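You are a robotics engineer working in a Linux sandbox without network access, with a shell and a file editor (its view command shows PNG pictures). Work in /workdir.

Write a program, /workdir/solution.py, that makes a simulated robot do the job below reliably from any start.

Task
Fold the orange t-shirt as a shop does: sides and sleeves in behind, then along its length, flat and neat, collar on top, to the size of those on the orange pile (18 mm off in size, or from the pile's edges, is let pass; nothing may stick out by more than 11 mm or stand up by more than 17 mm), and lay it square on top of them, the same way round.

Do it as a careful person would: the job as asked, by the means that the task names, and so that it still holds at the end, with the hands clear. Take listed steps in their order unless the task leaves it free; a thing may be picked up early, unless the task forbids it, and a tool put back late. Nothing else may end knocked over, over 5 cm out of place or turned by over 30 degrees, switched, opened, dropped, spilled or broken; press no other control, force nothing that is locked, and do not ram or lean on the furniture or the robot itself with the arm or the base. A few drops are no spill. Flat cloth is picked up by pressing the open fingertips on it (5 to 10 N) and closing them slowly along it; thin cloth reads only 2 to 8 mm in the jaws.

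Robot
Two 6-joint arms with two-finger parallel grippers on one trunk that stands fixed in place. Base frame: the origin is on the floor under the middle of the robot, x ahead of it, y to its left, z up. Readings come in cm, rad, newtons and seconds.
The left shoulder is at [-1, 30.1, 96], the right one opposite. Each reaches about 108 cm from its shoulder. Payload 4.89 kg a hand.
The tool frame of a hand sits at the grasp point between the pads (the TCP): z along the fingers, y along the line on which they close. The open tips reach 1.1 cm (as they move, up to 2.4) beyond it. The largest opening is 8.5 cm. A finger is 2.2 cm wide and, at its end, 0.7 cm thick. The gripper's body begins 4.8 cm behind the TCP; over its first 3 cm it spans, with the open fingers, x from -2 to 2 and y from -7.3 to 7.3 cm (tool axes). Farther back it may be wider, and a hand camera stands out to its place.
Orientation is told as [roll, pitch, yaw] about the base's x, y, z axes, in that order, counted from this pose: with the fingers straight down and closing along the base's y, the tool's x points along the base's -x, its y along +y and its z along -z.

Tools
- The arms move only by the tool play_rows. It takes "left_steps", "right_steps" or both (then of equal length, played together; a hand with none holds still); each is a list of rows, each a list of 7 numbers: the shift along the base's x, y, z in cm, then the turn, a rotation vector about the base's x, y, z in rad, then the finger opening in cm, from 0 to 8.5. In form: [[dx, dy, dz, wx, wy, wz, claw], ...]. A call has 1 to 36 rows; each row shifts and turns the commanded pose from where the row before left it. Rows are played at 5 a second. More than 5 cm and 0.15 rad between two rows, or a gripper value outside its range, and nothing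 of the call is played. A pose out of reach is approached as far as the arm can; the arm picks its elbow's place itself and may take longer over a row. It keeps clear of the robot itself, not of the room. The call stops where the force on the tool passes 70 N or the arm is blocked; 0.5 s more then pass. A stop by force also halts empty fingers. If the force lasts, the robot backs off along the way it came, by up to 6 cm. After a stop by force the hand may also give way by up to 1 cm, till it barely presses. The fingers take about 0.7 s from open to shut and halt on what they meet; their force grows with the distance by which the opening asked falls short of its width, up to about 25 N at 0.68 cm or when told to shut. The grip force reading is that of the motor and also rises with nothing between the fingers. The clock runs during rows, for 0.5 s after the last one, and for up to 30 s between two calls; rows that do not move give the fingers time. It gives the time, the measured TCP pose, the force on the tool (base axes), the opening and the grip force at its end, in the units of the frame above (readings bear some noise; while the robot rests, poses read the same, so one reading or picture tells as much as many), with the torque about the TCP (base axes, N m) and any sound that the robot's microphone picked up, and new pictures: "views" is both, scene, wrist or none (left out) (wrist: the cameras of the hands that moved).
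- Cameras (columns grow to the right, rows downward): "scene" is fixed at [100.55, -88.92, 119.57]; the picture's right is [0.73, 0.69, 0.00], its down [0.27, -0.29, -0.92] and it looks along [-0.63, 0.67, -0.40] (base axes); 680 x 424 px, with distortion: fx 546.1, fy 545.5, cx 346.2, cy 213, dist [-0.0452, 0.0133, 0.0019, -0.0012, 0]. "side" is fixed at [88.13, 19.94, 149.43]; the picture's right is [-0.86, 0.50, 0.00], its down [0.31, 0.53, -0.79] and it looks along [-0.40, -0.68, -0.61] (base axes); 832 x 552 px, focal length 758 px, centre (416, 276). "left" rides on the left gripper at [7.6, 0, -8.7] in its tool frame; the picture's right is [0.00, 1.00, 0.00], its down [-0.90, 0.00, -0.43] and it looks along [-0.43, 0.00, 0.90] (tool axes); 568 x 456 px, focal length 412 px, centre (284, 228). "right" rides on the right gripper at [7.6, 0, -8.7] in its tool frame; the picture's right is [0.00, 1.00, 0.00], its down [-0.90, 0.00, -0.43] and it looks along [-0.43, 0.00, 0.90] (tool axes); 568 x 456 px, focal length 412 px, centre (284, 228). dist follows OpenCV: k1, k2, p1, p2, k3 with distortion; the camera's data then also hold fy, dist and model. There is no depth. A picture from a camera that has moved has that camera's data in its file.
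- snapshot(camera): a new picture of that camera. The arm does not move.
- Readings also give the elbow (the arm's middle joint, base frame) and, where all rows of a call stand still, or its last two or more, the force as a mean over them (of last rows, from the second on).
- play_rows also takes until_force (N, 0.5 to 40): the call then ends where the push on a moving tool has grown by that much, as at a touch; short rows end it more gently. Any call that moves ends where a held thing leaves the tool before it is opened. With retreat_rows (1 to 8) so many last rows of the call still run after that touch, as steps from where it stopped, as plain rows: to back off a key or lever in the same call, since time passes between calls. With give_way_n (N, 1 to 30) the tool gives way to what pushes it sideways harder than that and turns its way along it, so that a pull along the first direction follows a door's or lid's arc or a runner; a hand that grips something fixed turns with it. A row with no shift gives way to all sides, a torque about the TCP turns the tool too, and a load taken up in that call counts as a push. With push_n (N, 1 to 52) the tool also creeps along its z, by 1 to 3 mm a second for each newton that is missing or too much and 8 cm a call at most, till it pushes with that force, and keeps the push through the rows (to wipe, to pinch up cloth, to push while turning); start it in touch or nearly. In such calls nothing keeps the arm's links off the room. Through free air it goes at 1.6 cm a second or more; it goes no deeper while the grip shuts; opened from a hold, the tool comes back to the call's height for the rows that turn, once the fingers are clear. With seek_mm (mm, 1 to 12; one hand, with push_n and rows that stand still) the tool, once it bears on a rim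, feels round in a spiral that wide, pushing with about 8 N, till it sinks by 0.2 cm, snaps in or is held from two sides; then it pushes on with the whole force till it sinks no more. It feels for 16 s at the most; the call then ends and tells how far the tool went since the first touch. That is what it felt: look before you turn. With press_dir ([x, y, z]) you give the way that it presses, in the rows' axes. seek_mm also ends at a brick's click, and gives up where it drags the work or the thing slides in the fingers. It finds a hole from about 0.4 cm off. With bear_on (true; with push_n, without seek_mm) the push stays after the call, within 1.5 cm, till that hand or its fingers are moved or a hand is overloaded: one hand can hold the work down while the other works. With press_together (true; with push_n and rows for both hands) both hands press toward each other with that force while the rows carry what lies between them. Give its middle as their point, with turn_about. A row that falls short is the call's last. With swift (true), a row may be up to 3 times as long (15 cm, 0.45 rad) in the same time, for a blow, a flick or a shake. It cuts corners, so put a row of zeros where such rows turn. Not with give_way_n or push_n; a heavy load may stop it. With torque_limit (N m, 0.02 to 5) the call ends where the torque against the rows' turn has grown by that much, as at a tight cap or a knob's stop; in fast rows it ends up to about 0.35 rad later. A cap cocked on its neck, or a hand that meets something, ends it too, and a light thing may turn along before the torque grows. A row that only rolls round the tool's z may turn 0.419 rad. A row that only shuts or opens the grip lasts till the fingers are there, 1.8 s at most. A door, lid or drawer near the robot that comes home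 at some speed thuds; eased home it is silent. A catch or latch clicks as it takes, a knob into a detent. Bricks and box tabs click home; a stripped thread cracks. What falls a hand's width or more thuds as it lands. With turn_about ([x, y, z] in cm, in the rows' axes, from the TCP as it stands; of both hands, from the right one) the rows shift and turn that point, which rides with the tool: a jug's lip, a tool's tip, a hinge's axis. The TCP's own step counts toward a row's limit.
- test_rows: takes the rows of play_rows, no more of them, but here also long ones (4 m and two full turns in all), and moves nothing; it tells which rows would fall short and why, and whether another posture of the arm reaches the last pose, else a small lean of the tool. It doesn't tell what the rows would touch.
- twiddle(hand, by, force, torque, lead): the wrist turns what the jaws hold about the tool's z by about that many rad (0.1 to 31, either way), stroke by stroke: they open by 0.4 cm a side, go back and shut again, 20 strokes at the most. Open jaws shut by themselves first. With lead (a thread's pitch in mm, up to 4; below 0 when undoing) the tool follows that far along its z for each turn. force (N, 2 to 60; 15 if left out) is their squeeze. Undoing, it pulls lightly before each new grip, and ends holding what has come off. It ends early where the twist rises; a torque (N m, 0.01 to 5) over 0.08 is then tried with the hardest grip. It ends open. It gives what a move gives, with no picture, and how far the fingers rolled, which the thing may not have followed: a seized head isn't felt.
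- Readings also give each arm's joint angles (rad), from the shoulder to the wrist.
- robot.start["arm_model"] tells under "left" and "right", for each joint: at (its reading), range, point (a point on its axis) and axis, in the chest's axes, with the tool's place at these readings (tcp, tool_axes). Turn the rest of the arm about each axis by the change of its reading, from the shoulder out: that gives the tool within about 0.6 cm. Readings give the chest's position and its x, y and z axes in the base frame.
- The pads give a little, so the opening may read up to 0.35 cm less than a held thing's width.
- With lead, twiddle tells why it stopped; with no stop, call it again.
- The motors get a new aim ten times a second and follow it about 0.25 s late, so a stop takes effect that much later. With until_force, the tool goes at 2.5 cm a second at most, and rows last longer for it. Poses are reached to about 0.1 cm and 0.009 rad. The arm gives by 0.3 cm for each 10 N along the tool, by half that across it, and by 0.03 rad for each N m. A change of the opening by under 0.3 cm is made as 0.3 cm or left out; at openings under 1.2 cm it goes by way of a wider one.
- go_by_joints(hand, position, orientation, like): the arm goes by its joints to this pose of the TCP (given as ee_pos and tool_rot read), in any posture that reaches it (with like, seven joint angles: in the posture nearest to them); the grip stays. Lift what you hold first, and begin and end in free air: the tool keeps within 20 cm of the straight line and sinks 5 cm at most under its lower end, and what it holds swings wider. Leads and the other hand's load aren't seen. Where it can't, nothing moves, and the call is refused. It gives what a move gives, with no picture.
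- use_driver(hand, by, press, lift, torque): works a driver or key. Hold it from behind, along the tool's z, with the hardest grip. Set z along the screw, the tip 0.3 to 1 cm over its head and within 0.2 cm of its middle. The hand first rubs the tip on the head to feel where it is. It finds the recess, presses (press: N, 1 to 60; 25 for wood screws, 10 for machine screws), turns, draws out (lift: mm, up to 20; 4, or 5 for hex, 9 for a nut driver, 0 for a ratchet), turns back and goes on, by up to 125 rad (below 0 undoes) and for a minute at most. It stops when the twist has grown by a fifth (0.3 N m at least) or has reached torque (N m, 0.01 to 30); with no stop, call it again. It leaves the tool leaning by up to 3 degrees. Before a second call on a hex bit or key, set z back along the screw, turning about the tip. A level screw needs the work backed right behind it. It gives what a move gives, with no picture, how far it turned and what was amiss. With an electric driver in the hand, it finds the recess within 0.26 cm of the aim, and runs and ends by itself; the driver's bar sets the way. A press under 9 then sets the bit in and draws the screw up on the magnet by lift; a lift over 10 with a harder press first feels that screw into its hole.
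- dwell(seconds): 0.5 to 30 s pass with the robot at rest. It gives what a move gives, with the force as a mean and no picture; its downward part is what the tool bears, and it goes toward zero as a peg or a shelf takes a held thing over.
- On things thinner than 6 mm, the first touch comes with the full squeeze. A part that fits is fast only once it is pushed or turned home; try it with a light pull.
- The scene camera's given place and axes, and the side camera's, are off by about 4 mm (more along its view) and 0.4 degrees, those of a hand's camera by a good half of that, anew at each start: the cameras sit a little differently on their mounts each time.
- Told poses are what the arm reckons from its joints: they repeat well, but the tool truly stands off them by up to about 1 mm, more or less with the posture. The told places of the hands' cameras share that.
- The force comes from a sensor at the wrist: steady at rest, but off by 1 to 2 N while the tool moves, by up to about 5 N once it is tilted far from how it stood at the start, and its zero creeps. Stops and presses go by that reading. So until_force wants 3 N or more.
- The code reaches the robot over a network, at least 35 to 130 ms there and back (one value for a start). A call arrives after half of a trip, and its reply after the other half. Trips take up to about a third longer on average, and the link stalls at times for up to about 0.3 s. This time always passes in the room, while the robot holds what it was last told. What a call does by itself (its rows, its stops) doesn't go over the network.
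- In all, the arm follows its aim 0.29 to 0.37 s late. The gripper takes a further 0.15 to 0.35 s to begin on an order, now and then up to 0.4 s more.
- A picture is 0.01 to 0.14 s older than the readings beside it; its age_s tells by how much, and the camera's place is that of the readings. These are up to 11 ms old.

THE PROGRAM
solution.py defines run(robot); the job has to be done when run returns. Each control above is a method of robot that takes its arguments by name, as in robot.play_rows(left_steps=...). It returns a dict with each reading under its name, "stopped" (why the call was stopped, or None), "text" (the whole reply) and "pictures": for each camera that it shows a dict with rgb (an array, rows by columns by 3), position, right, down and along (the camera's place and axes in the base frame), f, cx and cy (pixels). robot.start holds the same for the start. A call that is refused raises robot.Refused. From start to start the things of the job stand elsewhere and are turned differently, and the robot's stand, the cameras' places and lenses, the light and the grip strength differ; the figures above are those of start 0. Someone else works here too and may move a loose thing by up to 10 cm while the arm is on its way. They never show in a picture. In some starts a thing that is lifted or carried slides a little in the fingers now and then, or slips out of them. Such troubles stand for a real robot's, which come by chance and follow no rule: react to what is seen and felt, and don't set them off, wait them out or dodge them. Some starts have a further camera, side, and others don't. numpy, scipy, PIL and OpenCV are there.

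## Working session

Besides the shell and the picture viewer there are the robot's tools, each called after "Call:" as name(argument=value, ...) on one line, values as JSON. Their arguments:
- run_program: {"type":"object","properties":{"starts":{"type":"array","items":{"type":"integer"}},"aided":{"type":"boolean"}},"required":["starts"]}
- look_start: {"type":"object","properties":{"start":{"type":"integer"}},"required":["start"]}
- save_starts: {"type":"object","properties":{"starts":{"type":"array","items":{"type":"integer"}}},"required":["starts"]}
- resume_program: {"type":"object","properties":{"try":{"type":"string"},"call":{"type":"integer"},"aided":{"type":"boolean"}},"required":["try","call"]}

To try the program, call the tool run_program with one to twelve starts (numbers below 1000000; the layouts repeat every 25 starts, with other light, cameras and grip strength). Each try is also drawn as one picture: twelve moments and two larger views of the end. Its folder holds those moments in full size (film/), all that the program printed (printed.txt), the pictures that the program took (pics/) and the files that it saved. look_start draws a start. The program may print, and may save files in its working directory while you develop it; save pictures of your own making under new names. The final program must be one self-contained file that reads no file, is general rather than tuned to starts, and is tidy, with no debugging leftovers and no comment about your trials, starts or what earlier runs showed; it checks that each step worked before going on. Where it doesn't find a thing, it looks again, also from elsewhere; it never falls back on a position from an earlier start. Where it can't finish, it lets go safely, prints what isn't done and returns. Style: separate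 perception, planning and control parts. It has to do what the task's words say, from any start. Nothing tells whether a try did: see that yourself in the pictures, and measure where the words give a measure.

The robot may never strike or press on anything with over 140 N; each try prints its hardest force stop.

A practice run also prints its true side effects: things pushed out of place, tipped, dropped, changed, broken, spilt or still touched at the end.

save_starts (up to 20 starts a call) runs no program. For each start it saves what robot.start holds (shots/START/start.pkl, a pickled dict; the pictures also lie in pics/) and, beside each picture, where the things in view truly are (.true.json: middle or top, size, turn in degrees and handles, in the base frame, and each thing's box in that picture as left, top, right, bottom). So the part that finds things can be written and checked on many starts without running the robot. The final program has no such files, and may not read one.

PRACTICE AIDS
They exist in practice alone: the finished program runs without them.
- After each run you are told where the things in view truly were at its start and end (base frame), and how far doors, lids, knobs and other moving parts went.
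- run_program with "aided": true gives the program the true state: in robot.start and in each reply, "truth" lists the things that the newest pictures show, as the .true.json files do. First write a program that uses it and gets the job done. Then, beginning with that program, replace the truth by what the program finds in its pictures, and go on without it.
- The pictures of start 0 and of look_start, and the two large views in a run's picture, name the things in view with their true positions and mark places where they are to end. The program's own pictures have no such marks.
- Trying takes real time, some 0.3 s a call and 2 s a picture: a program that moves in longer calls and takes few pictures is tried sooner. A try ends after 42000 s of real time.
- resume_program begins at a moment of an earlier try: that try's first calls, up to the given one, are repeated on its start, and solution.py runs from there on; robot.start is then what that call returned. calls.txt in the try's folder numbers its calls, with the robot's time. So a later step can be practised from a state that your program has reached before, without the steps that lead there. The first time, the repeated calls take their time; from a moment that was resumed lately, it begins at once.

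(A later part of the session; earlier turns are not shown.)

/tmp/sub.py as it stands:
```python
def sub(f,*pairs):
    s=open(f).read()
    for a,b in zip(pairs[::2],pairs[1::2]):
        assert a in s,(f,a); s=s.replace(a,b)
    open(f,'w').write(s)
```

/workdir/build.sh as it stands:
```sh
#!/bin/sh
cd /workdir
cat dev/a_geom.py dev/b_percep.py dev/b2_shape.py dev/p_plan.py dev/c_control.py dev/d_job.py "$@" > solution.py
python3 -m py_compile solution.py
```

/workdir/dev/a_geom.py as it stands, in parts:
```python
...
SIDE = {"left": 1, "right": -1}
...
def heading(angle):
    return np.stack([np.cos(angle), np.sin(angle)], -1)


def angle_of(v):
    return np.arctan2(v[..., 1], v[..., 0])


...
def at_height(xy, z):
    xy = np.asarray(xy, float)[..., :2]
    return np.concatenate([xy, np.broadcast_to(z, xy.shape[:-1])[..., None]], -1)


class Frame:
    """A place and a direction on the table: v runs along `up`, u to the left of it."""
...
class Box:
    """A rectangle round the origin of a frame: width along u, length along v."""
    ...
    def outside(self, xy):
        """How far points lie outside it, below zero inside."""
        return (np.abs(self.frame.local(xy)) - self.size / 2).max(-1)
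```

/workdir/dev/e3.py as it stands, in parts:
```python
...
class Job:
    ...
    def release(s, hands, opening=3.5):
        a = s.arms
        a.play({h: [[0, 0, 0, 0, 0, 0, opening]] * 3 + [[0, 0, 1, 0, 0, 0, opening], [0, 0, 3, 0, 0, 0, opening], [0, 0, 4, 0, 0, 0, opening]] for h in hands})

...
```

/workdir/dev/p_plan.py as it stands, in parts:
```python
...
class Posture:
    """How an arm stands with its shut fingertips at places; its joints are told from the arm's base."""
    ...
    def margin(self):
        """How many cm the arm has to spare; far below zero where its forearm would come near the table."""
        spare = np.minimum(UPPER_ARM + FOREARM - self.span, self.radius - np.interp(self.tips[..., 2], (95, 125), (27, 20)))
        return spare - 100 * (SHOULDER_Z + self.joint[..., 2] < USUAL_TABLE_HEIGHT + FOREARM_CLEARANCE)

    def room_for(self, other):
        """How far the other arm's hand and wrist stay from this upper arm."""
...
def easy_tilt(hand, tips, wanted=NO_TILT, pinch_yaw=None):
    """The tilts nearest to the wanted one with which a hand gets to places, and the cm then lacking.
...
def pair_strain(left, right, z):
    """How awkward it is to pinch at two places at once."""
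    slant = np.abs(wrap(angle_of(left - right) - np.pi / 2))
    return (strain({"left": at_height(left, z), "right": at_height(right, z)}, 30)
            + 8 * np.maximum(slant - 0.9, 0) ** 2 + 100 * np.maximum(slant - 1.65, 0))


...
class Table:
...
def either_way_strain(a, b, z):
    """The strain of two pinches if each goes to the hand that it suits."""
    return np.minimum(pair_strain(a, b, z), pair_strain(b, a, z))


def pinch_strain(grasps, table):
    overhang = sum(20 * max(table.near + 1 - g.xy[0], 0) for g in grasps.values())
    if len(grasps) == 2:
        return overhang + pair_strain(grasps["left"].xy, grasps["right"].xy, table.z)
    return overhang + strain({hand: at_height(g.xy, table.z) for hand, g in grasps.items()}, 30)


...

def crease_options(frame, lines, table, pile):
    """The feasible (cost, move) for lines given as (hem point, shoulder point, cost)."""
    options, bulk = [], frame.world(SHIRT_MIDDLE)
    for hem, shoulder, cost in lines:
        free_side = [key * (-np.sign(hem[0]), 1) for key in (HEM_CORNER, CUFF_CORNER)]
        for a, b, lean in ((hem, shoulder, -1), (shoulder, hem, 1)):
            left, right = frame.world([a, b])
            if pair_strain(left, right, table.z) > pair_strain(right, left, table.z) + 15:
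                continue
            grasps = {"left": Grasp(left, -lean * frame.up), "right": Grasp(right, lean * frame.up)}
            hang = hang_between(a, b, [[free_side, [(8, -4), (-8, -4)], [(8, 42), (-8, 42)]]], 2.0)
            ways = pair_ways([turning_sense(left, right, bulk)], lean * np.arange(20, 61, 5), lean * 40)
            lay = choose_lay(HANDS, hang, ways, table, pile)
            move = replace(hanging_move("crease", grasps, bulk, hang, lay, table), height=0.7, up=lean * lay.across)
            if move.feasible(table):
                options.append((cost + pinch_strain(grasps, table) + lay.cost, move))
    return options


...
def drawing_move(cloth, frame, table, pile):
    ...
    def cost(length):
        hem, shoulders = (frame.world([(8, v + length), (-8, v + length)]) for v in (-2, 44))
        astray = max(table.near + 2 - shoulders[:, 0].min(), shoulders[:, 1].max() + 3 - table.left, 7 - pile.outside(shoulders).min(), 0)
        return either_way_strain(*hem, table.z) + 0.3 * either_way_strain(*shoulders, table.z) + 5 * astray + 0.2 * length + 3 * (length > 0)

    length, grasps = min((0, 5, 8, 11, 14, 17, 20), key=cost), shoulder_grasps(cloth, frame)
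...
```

```bash
cd /workdir; cat > tools/far.py <<'EOF'
import sys; sys.path.insert(0,'/workdir')
import numpy as np, solution as S
LAY={0:((76,-80),-77,46,20),6:((82.6,-29.9),-84,46,70),12:((80.7,-10.3),-65,46,80),23:((64.4,-45.8),-71,36,50),17:((64.8,-41.2),-113,35.5,59.75),21:((65.4,-46),-98,31,55),10:((58,-24),-68,31,64),9:((65.1,-18.1),-109,30,73),15:((50.6,-39.7),-86,26,60),7:((50.9,-16),-117,21,75),8:((41.6,-20.6),-92,20.75,69.75),4:((49.4,-38.6),-85,20.5,59.75)}
def world(k):
    c,y,n,l=LAY[k]; return S.Table(74.,n,n+71,l),S.Box(S.Frame(c,S.heading(np.radians(y+90))),np.array([21,23.4]))
def leans(f,pair,z=74):
    a,b=f.world(pair)
    if S.pair_strain(b,a,z)<S.pair_strain(a,b,z): a,b=b,a
    t={h:S.easy_tilt(h,S.at_height(p,z))[0] for h,p in zip(S.HANDS,(a,b))}
    P=[S.Posture(h,S.at_height(p,z),t[h]) for h,p in zip(S.HANDS,(a,b))]
    return '%.2f/%.2f r%.0f'%(*[np.linalg.norm(v) for v in t.values()],min(P[0].room_for(P[1]),P[1].room_for(P[0])))
def scoop(f,dip,spl=.18):
    return [round(float(S.Posture(h,S.at_height(f.world((-S.SIDE[h]*7.7,4.4)),74),dip*f.up+spl*S.SIDE[h]*f.side).margin()),1) for h in S.HANDS]
def describe(f,s,t,p):
    O=np.clip(S.OUTLINE*(s,1),(-10.5,0),99)*(s,1)
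    W=f.world(O)
    return f'hem {f.origin.round().tolist()} th {np.degrees(S.angle_of(-f.up)):.0f} s{s:+.0f} near {W[:,0].min()-t.near:.0f} left {t.left-W[:,1].max():.0f} pile {p.outside(W).min():.0f} | top {leans(f,[(s*28,1),(s*28,42)],113)} lay {leans(f,[(-s*10.5,1),(-s*10.5,42)])} side {leans(f,[(s*15,1.6),(s*24,34)])} sh {leans(f,[(8,43),(-8,43)])} scoop.1 {scoop(f,.1)} .3 {scoop(f,.3)}'
if __name__=='__main__':
  for k in map(int,sys.argv[1:]):
    t,p=world(k); print('==',k)
    for lean in (1,-1):
      for s in (1,-1):
        # all four (lean, sense) through the planner
        hem,sh=np.array([s*10.5,1.4]),np.array([s*10.5,42.])
        fr=S.Frame((t.near+18,p.frame.origin[1]+45+22*lean*-1),(0,lean))
        for c,m in S.crease_options(fr,[(hem,sh,0.)],t,p):
            end=np.mean([r[-1][0][:2] for r in m.lay.values()],0); d=np.array(m.release.way)
            f=S.Frame(end-22*m.up-10.2*d,m.up); sg=-np.sign(d@f.side)
            print('%5.1f'%(c-S.pinch_strain(m.grasps,t)),describe(f,sg,t,p))
EOF
python3 tools/far.py 0 6 12 23 21 15 7
```

```text
== 0
 30.1 hem [92.0, -13.0] th -30 s+1 near 3 left 3 pile 39 | top 0.00/0.00 r20 lay 0.00/0.35 r39 side 0.00/0.00 r25 sh 0.00/0.00 r42 scoop.1 [-8.6, 11.6] .3 [-14.3, 7.5]
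 23.6 hem [73.0, -28.0] th -70 s-1 near 3 left 3 pile 39 | top 0.15/0.60 r61 lay 0.00/0.00 r48 side 0.00/0.00 r54 sh 0.00/0.00 r35 scoop.1 [-9.1, 28.9] .3 [-14.1, 30.0]
 11.7 hem [76.0, 9.0] th 70 s+1 near 5 left 7 pile 33 | top 1.00/0.15 r58 lay 0.00/0.00 r57 side 0.10/0.00 r54 sh 0.00/0.00 r30 scoop.1 [28.0, -0.4] .3 [28.5, -4.7]
 18.7 hem [91.0, 4.0] th 60 s-1 near 5 left 7 pile 30 | top 0.00/0.00 r50 lay 0.60/0.00 r59 side 0.00/0.00 r43 sh 0.05/0.00 r32 scoop.1 [12.4, -10.0] .3 [11.7, -14.5]
== 6
 19.9 hem [92.0, 1.0] th -50 s+1 near 4 left 30 pile 9 | top 0.00/0.00 r45 lay 0.00/0.75 r57 side 0.00/0.00 r39 sh 0.00/0.00 r32 scoop.1 [-7.9, 8.7] .3 [-12.8, 7.3]
 12.9 hem [76.0, -11.0] th -70 s-1 near 5 left 36 pile 6 | top 0.15/0.95 r58 lay 0.00/0.00 r56 side 0.00/0.05 r55 sh 0.00/0.00 r30 scoop.1 [-1.3, 28.9] .3 [-5.8, 29.3]
 26.2 hem [73.0, 29.0] th 70 s+1 near 3 left 37 pile 5 | top 0.60/0.15 r60 lay 0.00/0.00 r47 side 0.00/0.00 r53 sh 0.00/0.00 r35 scoop.1 [28.7, -9.8] .3 [29.9, -14.8]
 28.4 hem [92.0, 11.0] th 30 s-1 near 3 left 44 pile 6 | top 0.00/0.00 r21 lay 0.40/0.00 r40 side 0.00/0.00 r25 sh 0.00/0.00 r41 scoop.1 [11.1, -7.8] .3 [7.1, -13.5]
== 12
 32.4 hem [86.0, 7.0] th -65 s+1 near 2 left 28 pile 3 | top 0.00/0.00 r58 lay 0.00/0.70 r62 side 0.00/0.00 r48 sh 0.00/0.45 r31 scoop.1 [-2.6, 10.5] .3 [-6.5, 11.2]
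115.6 hem [73.0, 52.0] th 70 s+1 near 3 left 25 pile 6 | top 0.50/0.45 r48 lay 0.00/0.00 r34 side 0.00/0.20 r47 sh 0.00/0.00 r39 scoop.1 [29.2, -25.7] .3 [32.2, -31.0]
116.4 hem [90.0, 40.0] th 50 s-1 near 2 left 29 pile 4 | top 0.00/0.00 r20 lay 0.05/0.00 r36 side 0.00/0.00 r24 sh 0.00/0.00 r41 scoop.1 [19.4, -25.4] .3 [15.5, -31.0]
== 23
  6.5 hem [84.0, 10.0] th -40 s+1 near 5 left 5 pile 27 | top 0.00/0.00 r43 lay 0.00/0.60 r54 side 0.00/0.00 r37 sh 0.00/0.00 r26 scoop.1 [5.2, 11.3] .3 [0.0, 9.6]
  2.9 hem [71.0, -9.0] th -70 s-1 near 10 left 14 pile 22 | top 0.00/0.80 r55 lay 0.00/0.00 r57 side 0.00/0.00 r54 sh 0.00/0.00 r28 scoop.1 [4.1, 32.4] .3 [-0.4, 32.9]
  5.8 hem [66.0, 19.0] th 70 s+1 near 5 left 27 pile 9 | top 0.45/0.00 r61 lay 0.00/0.00 r52 side 0.00/0.00 r56 sh 0.00/0.00 r30 scoop.1 [24.4, 2.3] .3 [24.4, -2.6]
  8.6 hem [85.0, 1.0] th 30 s-1 near 5 left 34 pile 9 | top 0.00/0.00 r27 lay 0.30/0.00 r43 side 0.00/0.00 r29 sh 0.00/0.00 r34 scoop.1 [15.0, 3.0] .3 [11.6, -2.7]
== 21
  2.8 hem [76.0, -4.0] th -60 s+1 near 5 left 16 pile 22 | top 0.00/0.00 r53 lay 0.00/0.00 r53 side 0.00/0.00 r45 sh 0.00/0.00 r27 scoop.1 [3.8, 26.0] .3 [-0.9, 25.8]
  1.8 hem [71.0, -9.0] th -60 s-1 near 10 left 20 pile 20 | top 0.00/0.80 r59 lay 0.00/0.00 r53 side 0.00/0.00 r56 sh 0.00/0.00 r27 scoop.1 [5.9, 32.7] .3 [0.9, 32.3]
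  3.8 hem [66.0, 19.0] th 60 s+1 near 5 left 31 pile 9 | top 0.45/0.00 r60 lay 0.00/0.00 r47 side 0.00/0.00 r54 sh 0.00/0.00 r30 scoop.1 [24.5, 4.5] .3 [25.7, -0.8]
  4.6 hem [80.0, 1.0] th 30 s-1 near 5 left 39 pile 7 | top 0.00/0.00 r27 lay 0.15/0.00 r43 side 0.00/0.00 r29 sh 0.00/0.00 r32 scoop.1 [19.5, 7.7] .3 [16.3, 2.1]
== 15
  1.2 hem [76.0, -4.0] th -60 s+1 near 10 left 21 pile 16 | top 0.00/0.00 r54 lay 0.00/0.00 r54 side 0.00/0.00 r45 sh 0.00/0.00 r27 scoop.1 [4.0, 25.8] .3 [-0.8, 25.6]
  1.3 hem [68.0, -12.0] th -60 s-1 near 12 left 28 pile 12 | top 0.00/0.65 r61 lay 0.00/0.00 r52 side 0.00/0.00 r55 sh 0.00/0.00 r27 scoop.1 [6.7, 29.8] .3 [1.6, 30.4]
  2.4 hem [61.0, 22.0] th 60 s+1 near 5 left 32 pile 8 | top 0.25/0.00 r56 lay 0.00/0.00 r43 side 0.00/0.00 r53 sh 0.00/0.00 r30 scoop.1 [18.7, 6.4] .3 [20.0, 0.9]
  3.7 hem [75.0, 10.0] th 30 s-1 near 5 left 35 pile 10 | top 0.00/0.00 r20 lay 0.00/0.00 r40 side 0.00/0.00 r24 sh 0.00/0.00 r36 scoop.1 [27.8, 8.4] .3 [24.1, 2.6]
== 7
  3.4 hem [73.0, 11.0] th -55 s+1 near 11 left 23 pile 9 | top 0.10/0.00 r56 lay 0.00/0.25 r55 side 0.00/0.00 r49 sh 0.00/0.05 r20 scoop.1 [13.1, 19.6] .3 [8.6, 19.9]
  6.3 hem [61.0, 6.0] th -70 s-1 near 15 left 24 pile 6 | top 0.00/0.75 r51 lay 0.00/0.00 r44 side 0.00/0.00 r49 sh 0.00/0.05 r18 scoop.1 [20.0, 30.9] .3 [15.9, 32.8]
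 27.5 hem [48.0, 49.0] th 70 s+1 near 3 left 22 pile 6 | top 0.00/0.00 r44 lay 0.00/0.00 r21 side 0.00/0.00 r44 sh 0.00/0.00 r41 scoop.1 [4.4, -8.3] .3 [7.9, -13.9]
 74.8 hem [73.0, 41.0] th 60 s-1 near 12 left 25 pile 4 | top 0.00/0.00 r20 lay 0.00/0.00 r43 side 0.00/0.00 r21 sh 0.00/0.00 r41 scoop.1 [28.6, -15.7] .3 [31.7, -21.2]
```

```bash
cd /workdir; cat > /tmp/ed.py <<'EOF'
import sys; sys.path.insert(0,'/tmp')
from sub import sub
sub('dev/p_plan.py',
'''def crease_options(frame, lines, table, pile):''',
'''# The points of the shirt over which the wrists stand as the scoop for stacking begins, goes on and ends.
SCOOP_PAIRS = [[(u, v), (-u, v)] for u, v in ((9, 1), (12.5, 0), (12.5, -6))]


def crease_options(frame, lines, table, pile):''',
'''[[free_side, [(8, -4), (-8, -4)], [(8, 42), (-8, 42)]]]''','''[[free_side, [(8, 42), (-8, 42)], *SCOOP_PAIRS]]''',
'''lean * np.arange(20, 61, 5)''','''lean * np.arange(10, 61, 5)''',
'''        hem, shoulders = (frame.world([(8, v + length), (-8, v + length)]) for v in (-2, 44))
        astray = max(table.near + 2 - shoulders[:, 0].min(), shoulders[:, 1].max() + 3 - table.left, 7 - pile.outside(shoulders).min(), 0)
        return either_way_strain(*hem, table.z) + 0.3 * either_way_strain(*shoulders, table.z) + 5 * astray + 0.2 * length + 3 * (length > 0)
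''',
'''        drawn = Frame(frame.world((0, length)), frame.up)
        end = drawn.world([(10, 49), (-10, 49)])
        if length and min(end[:, 0].min() - table.near, table.left - end[:, 1].max(), pile.outside(end).min() - 4) < 0.5:
            return np.inf
        scoop = sum(either_way_strain(*drawn.world(pair), table.z) for pair in SCOOP_PAIRS)
        return scoop + 0.5 * either_way_strain(*drawn.world([(8, 44), (-8, 44)]), table.z) + 0.2 * length + 6 * (length > 0)
''')
EOF
python3 /tmp/ed.py; ./build.sh; python3 tools/far.py 0 6 12 23 17 9 21 15 7 8
```

```text
== 0
 61.1 hem [91.0, -14.0] th -35 s+1 near 2 left 1 pile 39 | top 0.00/0.00 r24 lay 0.00/0.30 r41 side 0.00/0.00 r27 sh 0.00/0.00 r41 scoop.1 [-8.6, 14.3] .3 [-14.3, 10.6]
 43.1 hem [65.0, -28.0] th -80 s-1 near 1 left 1 pile 42 | top 0.15/0.35 r60 lay 0.00/0.00 r51 side 0.00/0.00 r57 sh 0.00/0.00 r33 scoop.1 [-4.7, 21.3] .3 [-9.3, 21.0]
 11.9 hem [67.0, 6.0] th 80 s+1 near 4 left 12 pile 30 | top 0.70/0.15 r55 lay 0.00/0.00 r53 side 0.00/0.00 r50 sh 0.00/0.00 r28 scoop.1 [32.4, 6.7] .3 [31.4, 2.9]
 34.0 hem [82.0, 0.0] th 80 s-1 near 4 left 17 pile 22 | top 0.00/0.00 r58 lay 0.30/0.00 r57 side 0.00/0.00 r53 sh 0.55/0.00 r32 scoop.1 [16.7, -4.2] .3 [18.5, -7.3]
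== 6
 33.3 hem [82.0, 1.0] th -80 s+1 near 4 left 23 pile 19 | top 0.00/0.00 r57 lay 0.00/0.30 r57 side 0.00/0.00 r54 sh 0.00/0.60 r32 scoop.1 [-3.7, 16.1] .3 [-6.9, 18.0]
 10.8 hem [67.0, -5.0] th -80 s-1 near 4 left 28 pile 15 | top 0.15/0.70 r55 lay 0.00/0.00 r53 side 0.00/0.00 r50 sh 0.00/0.05 r28 scoop.1 [7.3, 31.7] .3 [3.5, 32.0]
 45.2 hem [65.0, 29.0] th 80 s+1 near 1 left 39 pile 6 | top 0.35/0.20 r59 lay 0.00/0.00 r50 side 0.00/0.00 r56 sh 0.00/0.00 r33 scoop.1 [21.0, -5.4] .3 [20.8, -10.1]
 55.2 hem [91.0, 12.0] th 35 s-1 near 2 left 44 pile 5 | top 0.00/0.00 r25 lay 0.30/0.00 r41 side 0.00/0.00 r28 sh 0.00/0.00 r40 scoop.1 [13.8, -7.8] .3 [10.2, -13.4]
== 12
 38.4 hem [84.0, 8.0] th -70 s+1 near 1 left 27 pile 6 | top 0.00/0.00 r60 lay 0.00/0.55 r59 side 0.00/0.00 r51 sh 0.00/0.60 r31 scoop.1 [-1.4, 11.8] .3 [-4.9, 13.0]
 26.0 hem [67.0, 6.0] th -80 s-1 near 4 left 28 pile 5 | top 0.15/0.95 r51 lay 0.00/0.00 r46 side 0.00/0.10 r47 sh 0.00/0.40 r27 scoop.1 [12.1, 24.7] .3 [8.9, 27.3]
134.0 hem [65.0, 49.0] th 80 s+1 near 1 left 30 pile 7 | top 0.30/0.40 r50 lay 0.00/0.00 r37 side 0.00/0.10 r51 sh 0.00/0.00 r37 scoop.1 [19.8, -19.9] .3 [21.8, -24.9]
== 23
  8.0 hem [81.0, 2.0] th -60 s+1 near 5 left 5 pile 26 | top 0.00/0.00 r55 lay 0.00/0.30 r59 side 0.00/0.00 r47 sh 0.00/0.00 r28 scoop.1 [1.7, 18.4] .3 [-2.8, 18.4]
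  4.9 hem [68.0, -3.0] th -70 s-1 near 8 left 8 pile 29 | top 0.00/0.80 r54 lay 0.00/0.00 r54 side 0.00/0.00 r53 sh 0.00/0.00 r25 scoop.1 [9.2, 31.2] .3 [5.0, 32.4]
  8.7 hem [62.0, 18.0] th 75 s+1 near 5 left 29 pile 8 | top 0.35/0.00 r60 lay 0.00/0.00 r54 side 0.00/0.00 r56 sh 0.00/0.00 r28 scoop.1 [21.7, 5.5] .3 [20.8, 0.8]
 10.3 hem [83.0, 2.0] th 35 s-1 near 4 left 34 pile 7 | top 0.00/0.00 r31 lay 0.25/0.00 r45 side 0.00/0.00 r31 sh 0.00/0.00 r32 scoop.1 [17.6, 3.1] .3 [14.7, -2.5]
== 17
  7.7 hem [80.0, 1.0] th -60 s+1 near 5 left 16 pile 20 | top 0.00/0.00 r54 lay 0.00/0.25 r58 side 0.00/0.00 r47 sh 0.00/0.00 r28 scoop.1 [1.6, 19.5] .3 [-2.9, 19.5]
  4.8 hem [68.0, -4.0] th -70 s-1 near 8 left 19 pile 17 | top 0.00/0.75 r55 lay 0.00/0.00 r55 side 0.00/0.00 r53 sh 0.00/0.00 r25 scoop.1 [9.0, 32.4] .3 [4.7, 32.4]
 18.2 hem [57.0, 27.0] th 80 s+1 near 4 left 31 pile 6 | top 0.10/0.00 r58 lay 0.00/0.00 r50 side 0.00/0.00 r57 sh 0.00/0.00 r31 scoop.1 [14.1, 1.9] .3 [13.5, -2.8]
 14.1 hem [84.0, 6.0] th 30 s-1 near 5 left 39 pile 5 | top 0.00/0.00 r24 lay 0.20/0.00 r41 side 0.00/0.00 r28 sh 0.00/0.00 r37 scoop.1 [17.2, 1.7] .3 [13.6, -4.0]
== 9
  5.0 hem [78.0, 13.0] th -45 s+1 near 6 left 23 pile 8 | top 0.00/0.00 r50 lay 0.00/0.50 r57 side 0.00/0.00 r43 sh 0.00/0.00 r22 scoop.1 [10.2, 14.2] .3 [5.3, 13.4]
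  5.9 hem [62.0, 4.0] th -70 s-1 near 8 left 24 pile 6 | top 0.00/0.75 r52 lay 0.00/0.00 r46 side 0.00/0.00 r50 sh 0.00/0.00 r20 scoop.1 [17.7, 31.4] .3 [13.6, 32.6]
 55.0 hem [51.0, 44.0] th 80 s+1 near 4 left 27 pile 4 | top 0.00/0.00 r49 lay 0.00/0.00 r33 side 0.00/0.00 r50 sh 0.00/0.00 r38 scoop.1 [5.9, -7.8] .3 [7.5, -13.0]
== 21
  3.6 hem [76.0, 2.0] th -60 s+1 near 5 left 10 pile 28 | top 0.00/0.00 r56 lay 0.00/0.10 r56 side 0.00/0.00 r48 sh 0.00/0.00 r26 scoop.1 [6.3, 22.7] .3 [1.8, 22.9]
  2.9 hem [68.0, -6.0] th -60 s-1 near 7 left 17 pile 23 | top 0.00/0.75 r58 lay 0.00/0.00 r54 side 0.00/0.00 r56 sh 0.00/0.00 r24 scoop.1 [9.6, 32.6] .3 [4.6, 32.7]
  7.0 hem [66.0, 16.0] th 60 s+1 near 5 left 34 pile 7 | top 0.50/0.00 r61 lay 0.00/0.00 r49 side 0.00/0.00 r54 sh 0.00/0.00 r28 scoop.1 [25.7, 6.3] .3 [26.5, 1.1]
  5.6 hem [80.0, 1.0] th 30 s-1 near 5 left 39 pile 7 | top 0.00/0.00 r27 lay 0.15/0.00 r43 side 0.00/0.00 r29 sh 0.00/0.00 r32 scoop.1 [19.5, 7.7] .3 [16.3, 2.1]
== 15
  1.7 hem [75.0, -1.0] th -55 s+1 near 8 left 19 pile 18 | top 0.00/0.00 r52 lay 0.00/0.05 r53 side 0.00/0.00 r44 sh 0.00/0.00 r25 scoop.1 [6.7, 24.6] .3 [1.8, 24.1]
  1.5 hem [69.0, -7.0] th -55 s-1 near 11 left 24 pile 16 | top 0.00/0.75 r60 lay 0.00/0.00 r52 side 0.00/0.00 r55 sh 0.00/0.00 r25 scoop.1 [9.2, 33.0] .3 [4.0, 32.3]
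  4.8 hem [61.0, 22.0] th 60 s+1 near 5 left 32 pile 8 | top 0.25/0.00 r56 lay 0.00/0.00 r43 side 0.00/0.00 r53 sh 0.00/0.00 r30 scoop.1 [18.7, 6.4] .3 [20.0, 0.9]
  4.5 hem [75.0, 7.0] th 30 s-1 near 5 left 38 pile 7 | top 0.00/0.00 r23 lay 0.00/0.00 r41 side 0.00/0.00 r26 sh 0.00/0.00 r34 scoop.1 [26.7, 9.8] .3 [23.2, 4.0]
== 7
  3.4 hem [72.0, 12.0] th -50 s+1 near 9 left 24 pile 8 | top 0.05/0.00 r54 lay 0.00/0.25 r55 side 0.00/0.00 r46 sh 0.00/0.00 r18 scoop.1 [14.7, 19.9] .3 [9.9, 19.7]
  7.0 hem [65.0, 4.0] th -65 s-1 near 16 left 26 pile 6 | top 0.00/0.85 r53 lay 0.00/0.00 r48 side 0.00/0.00 r51 sh 0.00/0.00 r19 scoop.1 [16.7, 29.7] .3 [12.3, 31.0]
 48.0 hem [44.0, 48.0] th 75 s+1 near 2 left 25 pile 5 | top 0.00/0.00 r46 lay 0.05/0.00 r23 side 0.00/0.00 r44 sh 0.00/0.00 r39 scoop.1 [-0.5, -6.0] .3 [2.6, -11.5]
 82.8 hem [67.0, 43.0] th 80 s-1 near 14 left 29 pile 4 | top 0.00/0.00 r34 lay 0.00/0.00 r50 side 0.00/0.00 r29 sh 0.00/0.00 r36 scoop.1 [21.7, -17.5] .3 [23.2, -22.4]
== 8
  2.2 hem [75.0, -2.0] th -50 s+1 near 12 left 33 pile 8 | top 0.00/0.00 r46 lay 0.00/0.00 r50 side 0.00/0.00 r40 sh 0.00/0.00 r25 scoop.1 [7.8, 26.0] .3 [2.7, 24.9]
  3.3 hem [69.0, -6.0] th -55 s-1 near 16 left 32 pile 7 | top 0.00/0.80 r60 lay 0.00/0.00 r52 side 0.00/0.00 r55 sh 0.00/0.00 r24 scoop.1 [9.9, 32.6] .3 [4.8, 32.0]
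 24.4 hem [53.0, 38.0] th 60 s+1 near 2 left 26 pile 5 | top 0.00/0.00 r46 lay 0.00/0.00 r25 side 0.00/0.00 r48 sh 0.00/0.00 r39 scoop.1 [8.4, -0.0] .3 [11.5, -5.7]
 50.1 hem [57.0, 42.0] th 80 s-1 near 4 left 25 pile 6 | top 0.05/0.00 r26 lay 0.00/0.00 r49 side 0.00/0.00 r23 sh 0.00/0.00 r37 scoop.1 [11.5, -9.7] .3 [12.8, -14.7]
```

```bash
cd /workdir && wc -l dev/*.py solution.py && cat build.sh && cat dev/a_geom.py
```

```text
    90 dev/a_geom.py
   284 dev/b2_shape.py
   176 dev/b_percep.py
   292 dev/c_control.py
   261 dev/d_job.py
    15 dev/e1.py
   128 dev/e10.py
     5 dev/e2.py
   138 dev/e3.py
    54 dev/e4.py
    74 dev/e5.py
    24 dev/e6.py
    61 dev/e7.py
    62 dev/e8.py
    28 dev/e9.py
    59 dev/f_exp.py
    14 dev/f_full.py
    18 dev/f_push.py
     8 dev/f_survey.py
   111 dev/job0.py
   120 dev/job1.py
    41 dev/lib0.py
   581 dev/p_plan.py
   126 dev/x_debug.py
  1684 solution.py
  4454 total
#!/bin/sh
cd /workdir
cat dev/a_geom.py dev/b_percep.py dev/b2_shape.py dev/p_plan.py dev/c_control.py dev/d_job.py "$@" > solution.py
python3 -m py_compile solution.py
"""Unfolds a heaped t-shirt, folds it as a shop does and lays it on the pile.

Lengths are in cm and angles in rad, in the robot's base frame.
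"""
import contextlib
import functools
import itertools
from dataclasses import dataclass, replace

import cv2
import numpy as np
from scipy import ndimage, optimize, stats
from scipy.spatial.transform import Rotation

HANDS = ("left", "right")
SIDE = {"left": 1, "right": -1}
UP = np.array([0.0, 0.0, 1.0])


class Mishap(Exception):
    """A step did not go as it should."""


class EmptyPinch(Mishap):
    """The fingers shut on nothing."""


# ---------------------------------------------------------------- geometry
def unit(v):
    v = np.asarray(v, float)
    return v / np.maximum(np.linalg.norm(v, axis=-1, keepdims=True), 1e-9)


def normal_of(v):
    """The plane vector turned a quarter turn to the left."""
    return np.array([-v[1], v[0]])


def heading(angle):
    return np.stack([np.cos(angle), np.sin(angle)], -1)


def angle_of(v):
    return np.arctan2(v[..., 1], v[..., 0])


def wrap(angle, period=2 * np.pi):
    return (angle + period / 2) % period - period / 2


def distance(a, b):
    return np.linalg.norm(np.asarray(a) - b, axis=-1)


def at_height(xy, z):
    xy = np.asarray(xy, float)[..., :2]
    return np.concatenate([xy, np.broadcast_to(z, xy.shape[:-1])[..., None]], -1)


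class Frame:
    """A place and a direction on the table: v runs along `up`, u to the left of it."""

    def __init__(self, origin, up):
        self.origin, self.up = np.array(origin, float), unit(up)
        self.side = normal_of(self.up)

    def direction(self, uv):
        uv = np.asarray(uv, float)
        return uv[..., :1] * self.side + uv[..., 1:] * self.up

    def axis_nearest(self, way):
        return max((self.up, -self.up, self.side, -self.side), key=lambda axis: axis @ way)

    def world(self, uv):
        return self.origin + self.direction(uv)

    def local(self, xy):
        offset = np.asarray(xy, float) - self.origin
        return np.stack([offset @ self.side, offset @ self.up], -1)


@dataclass
class Box:
    """A rectangle round the origin of a frame: width along u, length along v."""
    frame: Frame
    size: np.ndarray

    def outside(self, xy):
        """How far points lie outside it, below zero inside."""
        return (np.abs(self.frame.local(xy)) - self.size / 2).max(-1)
```

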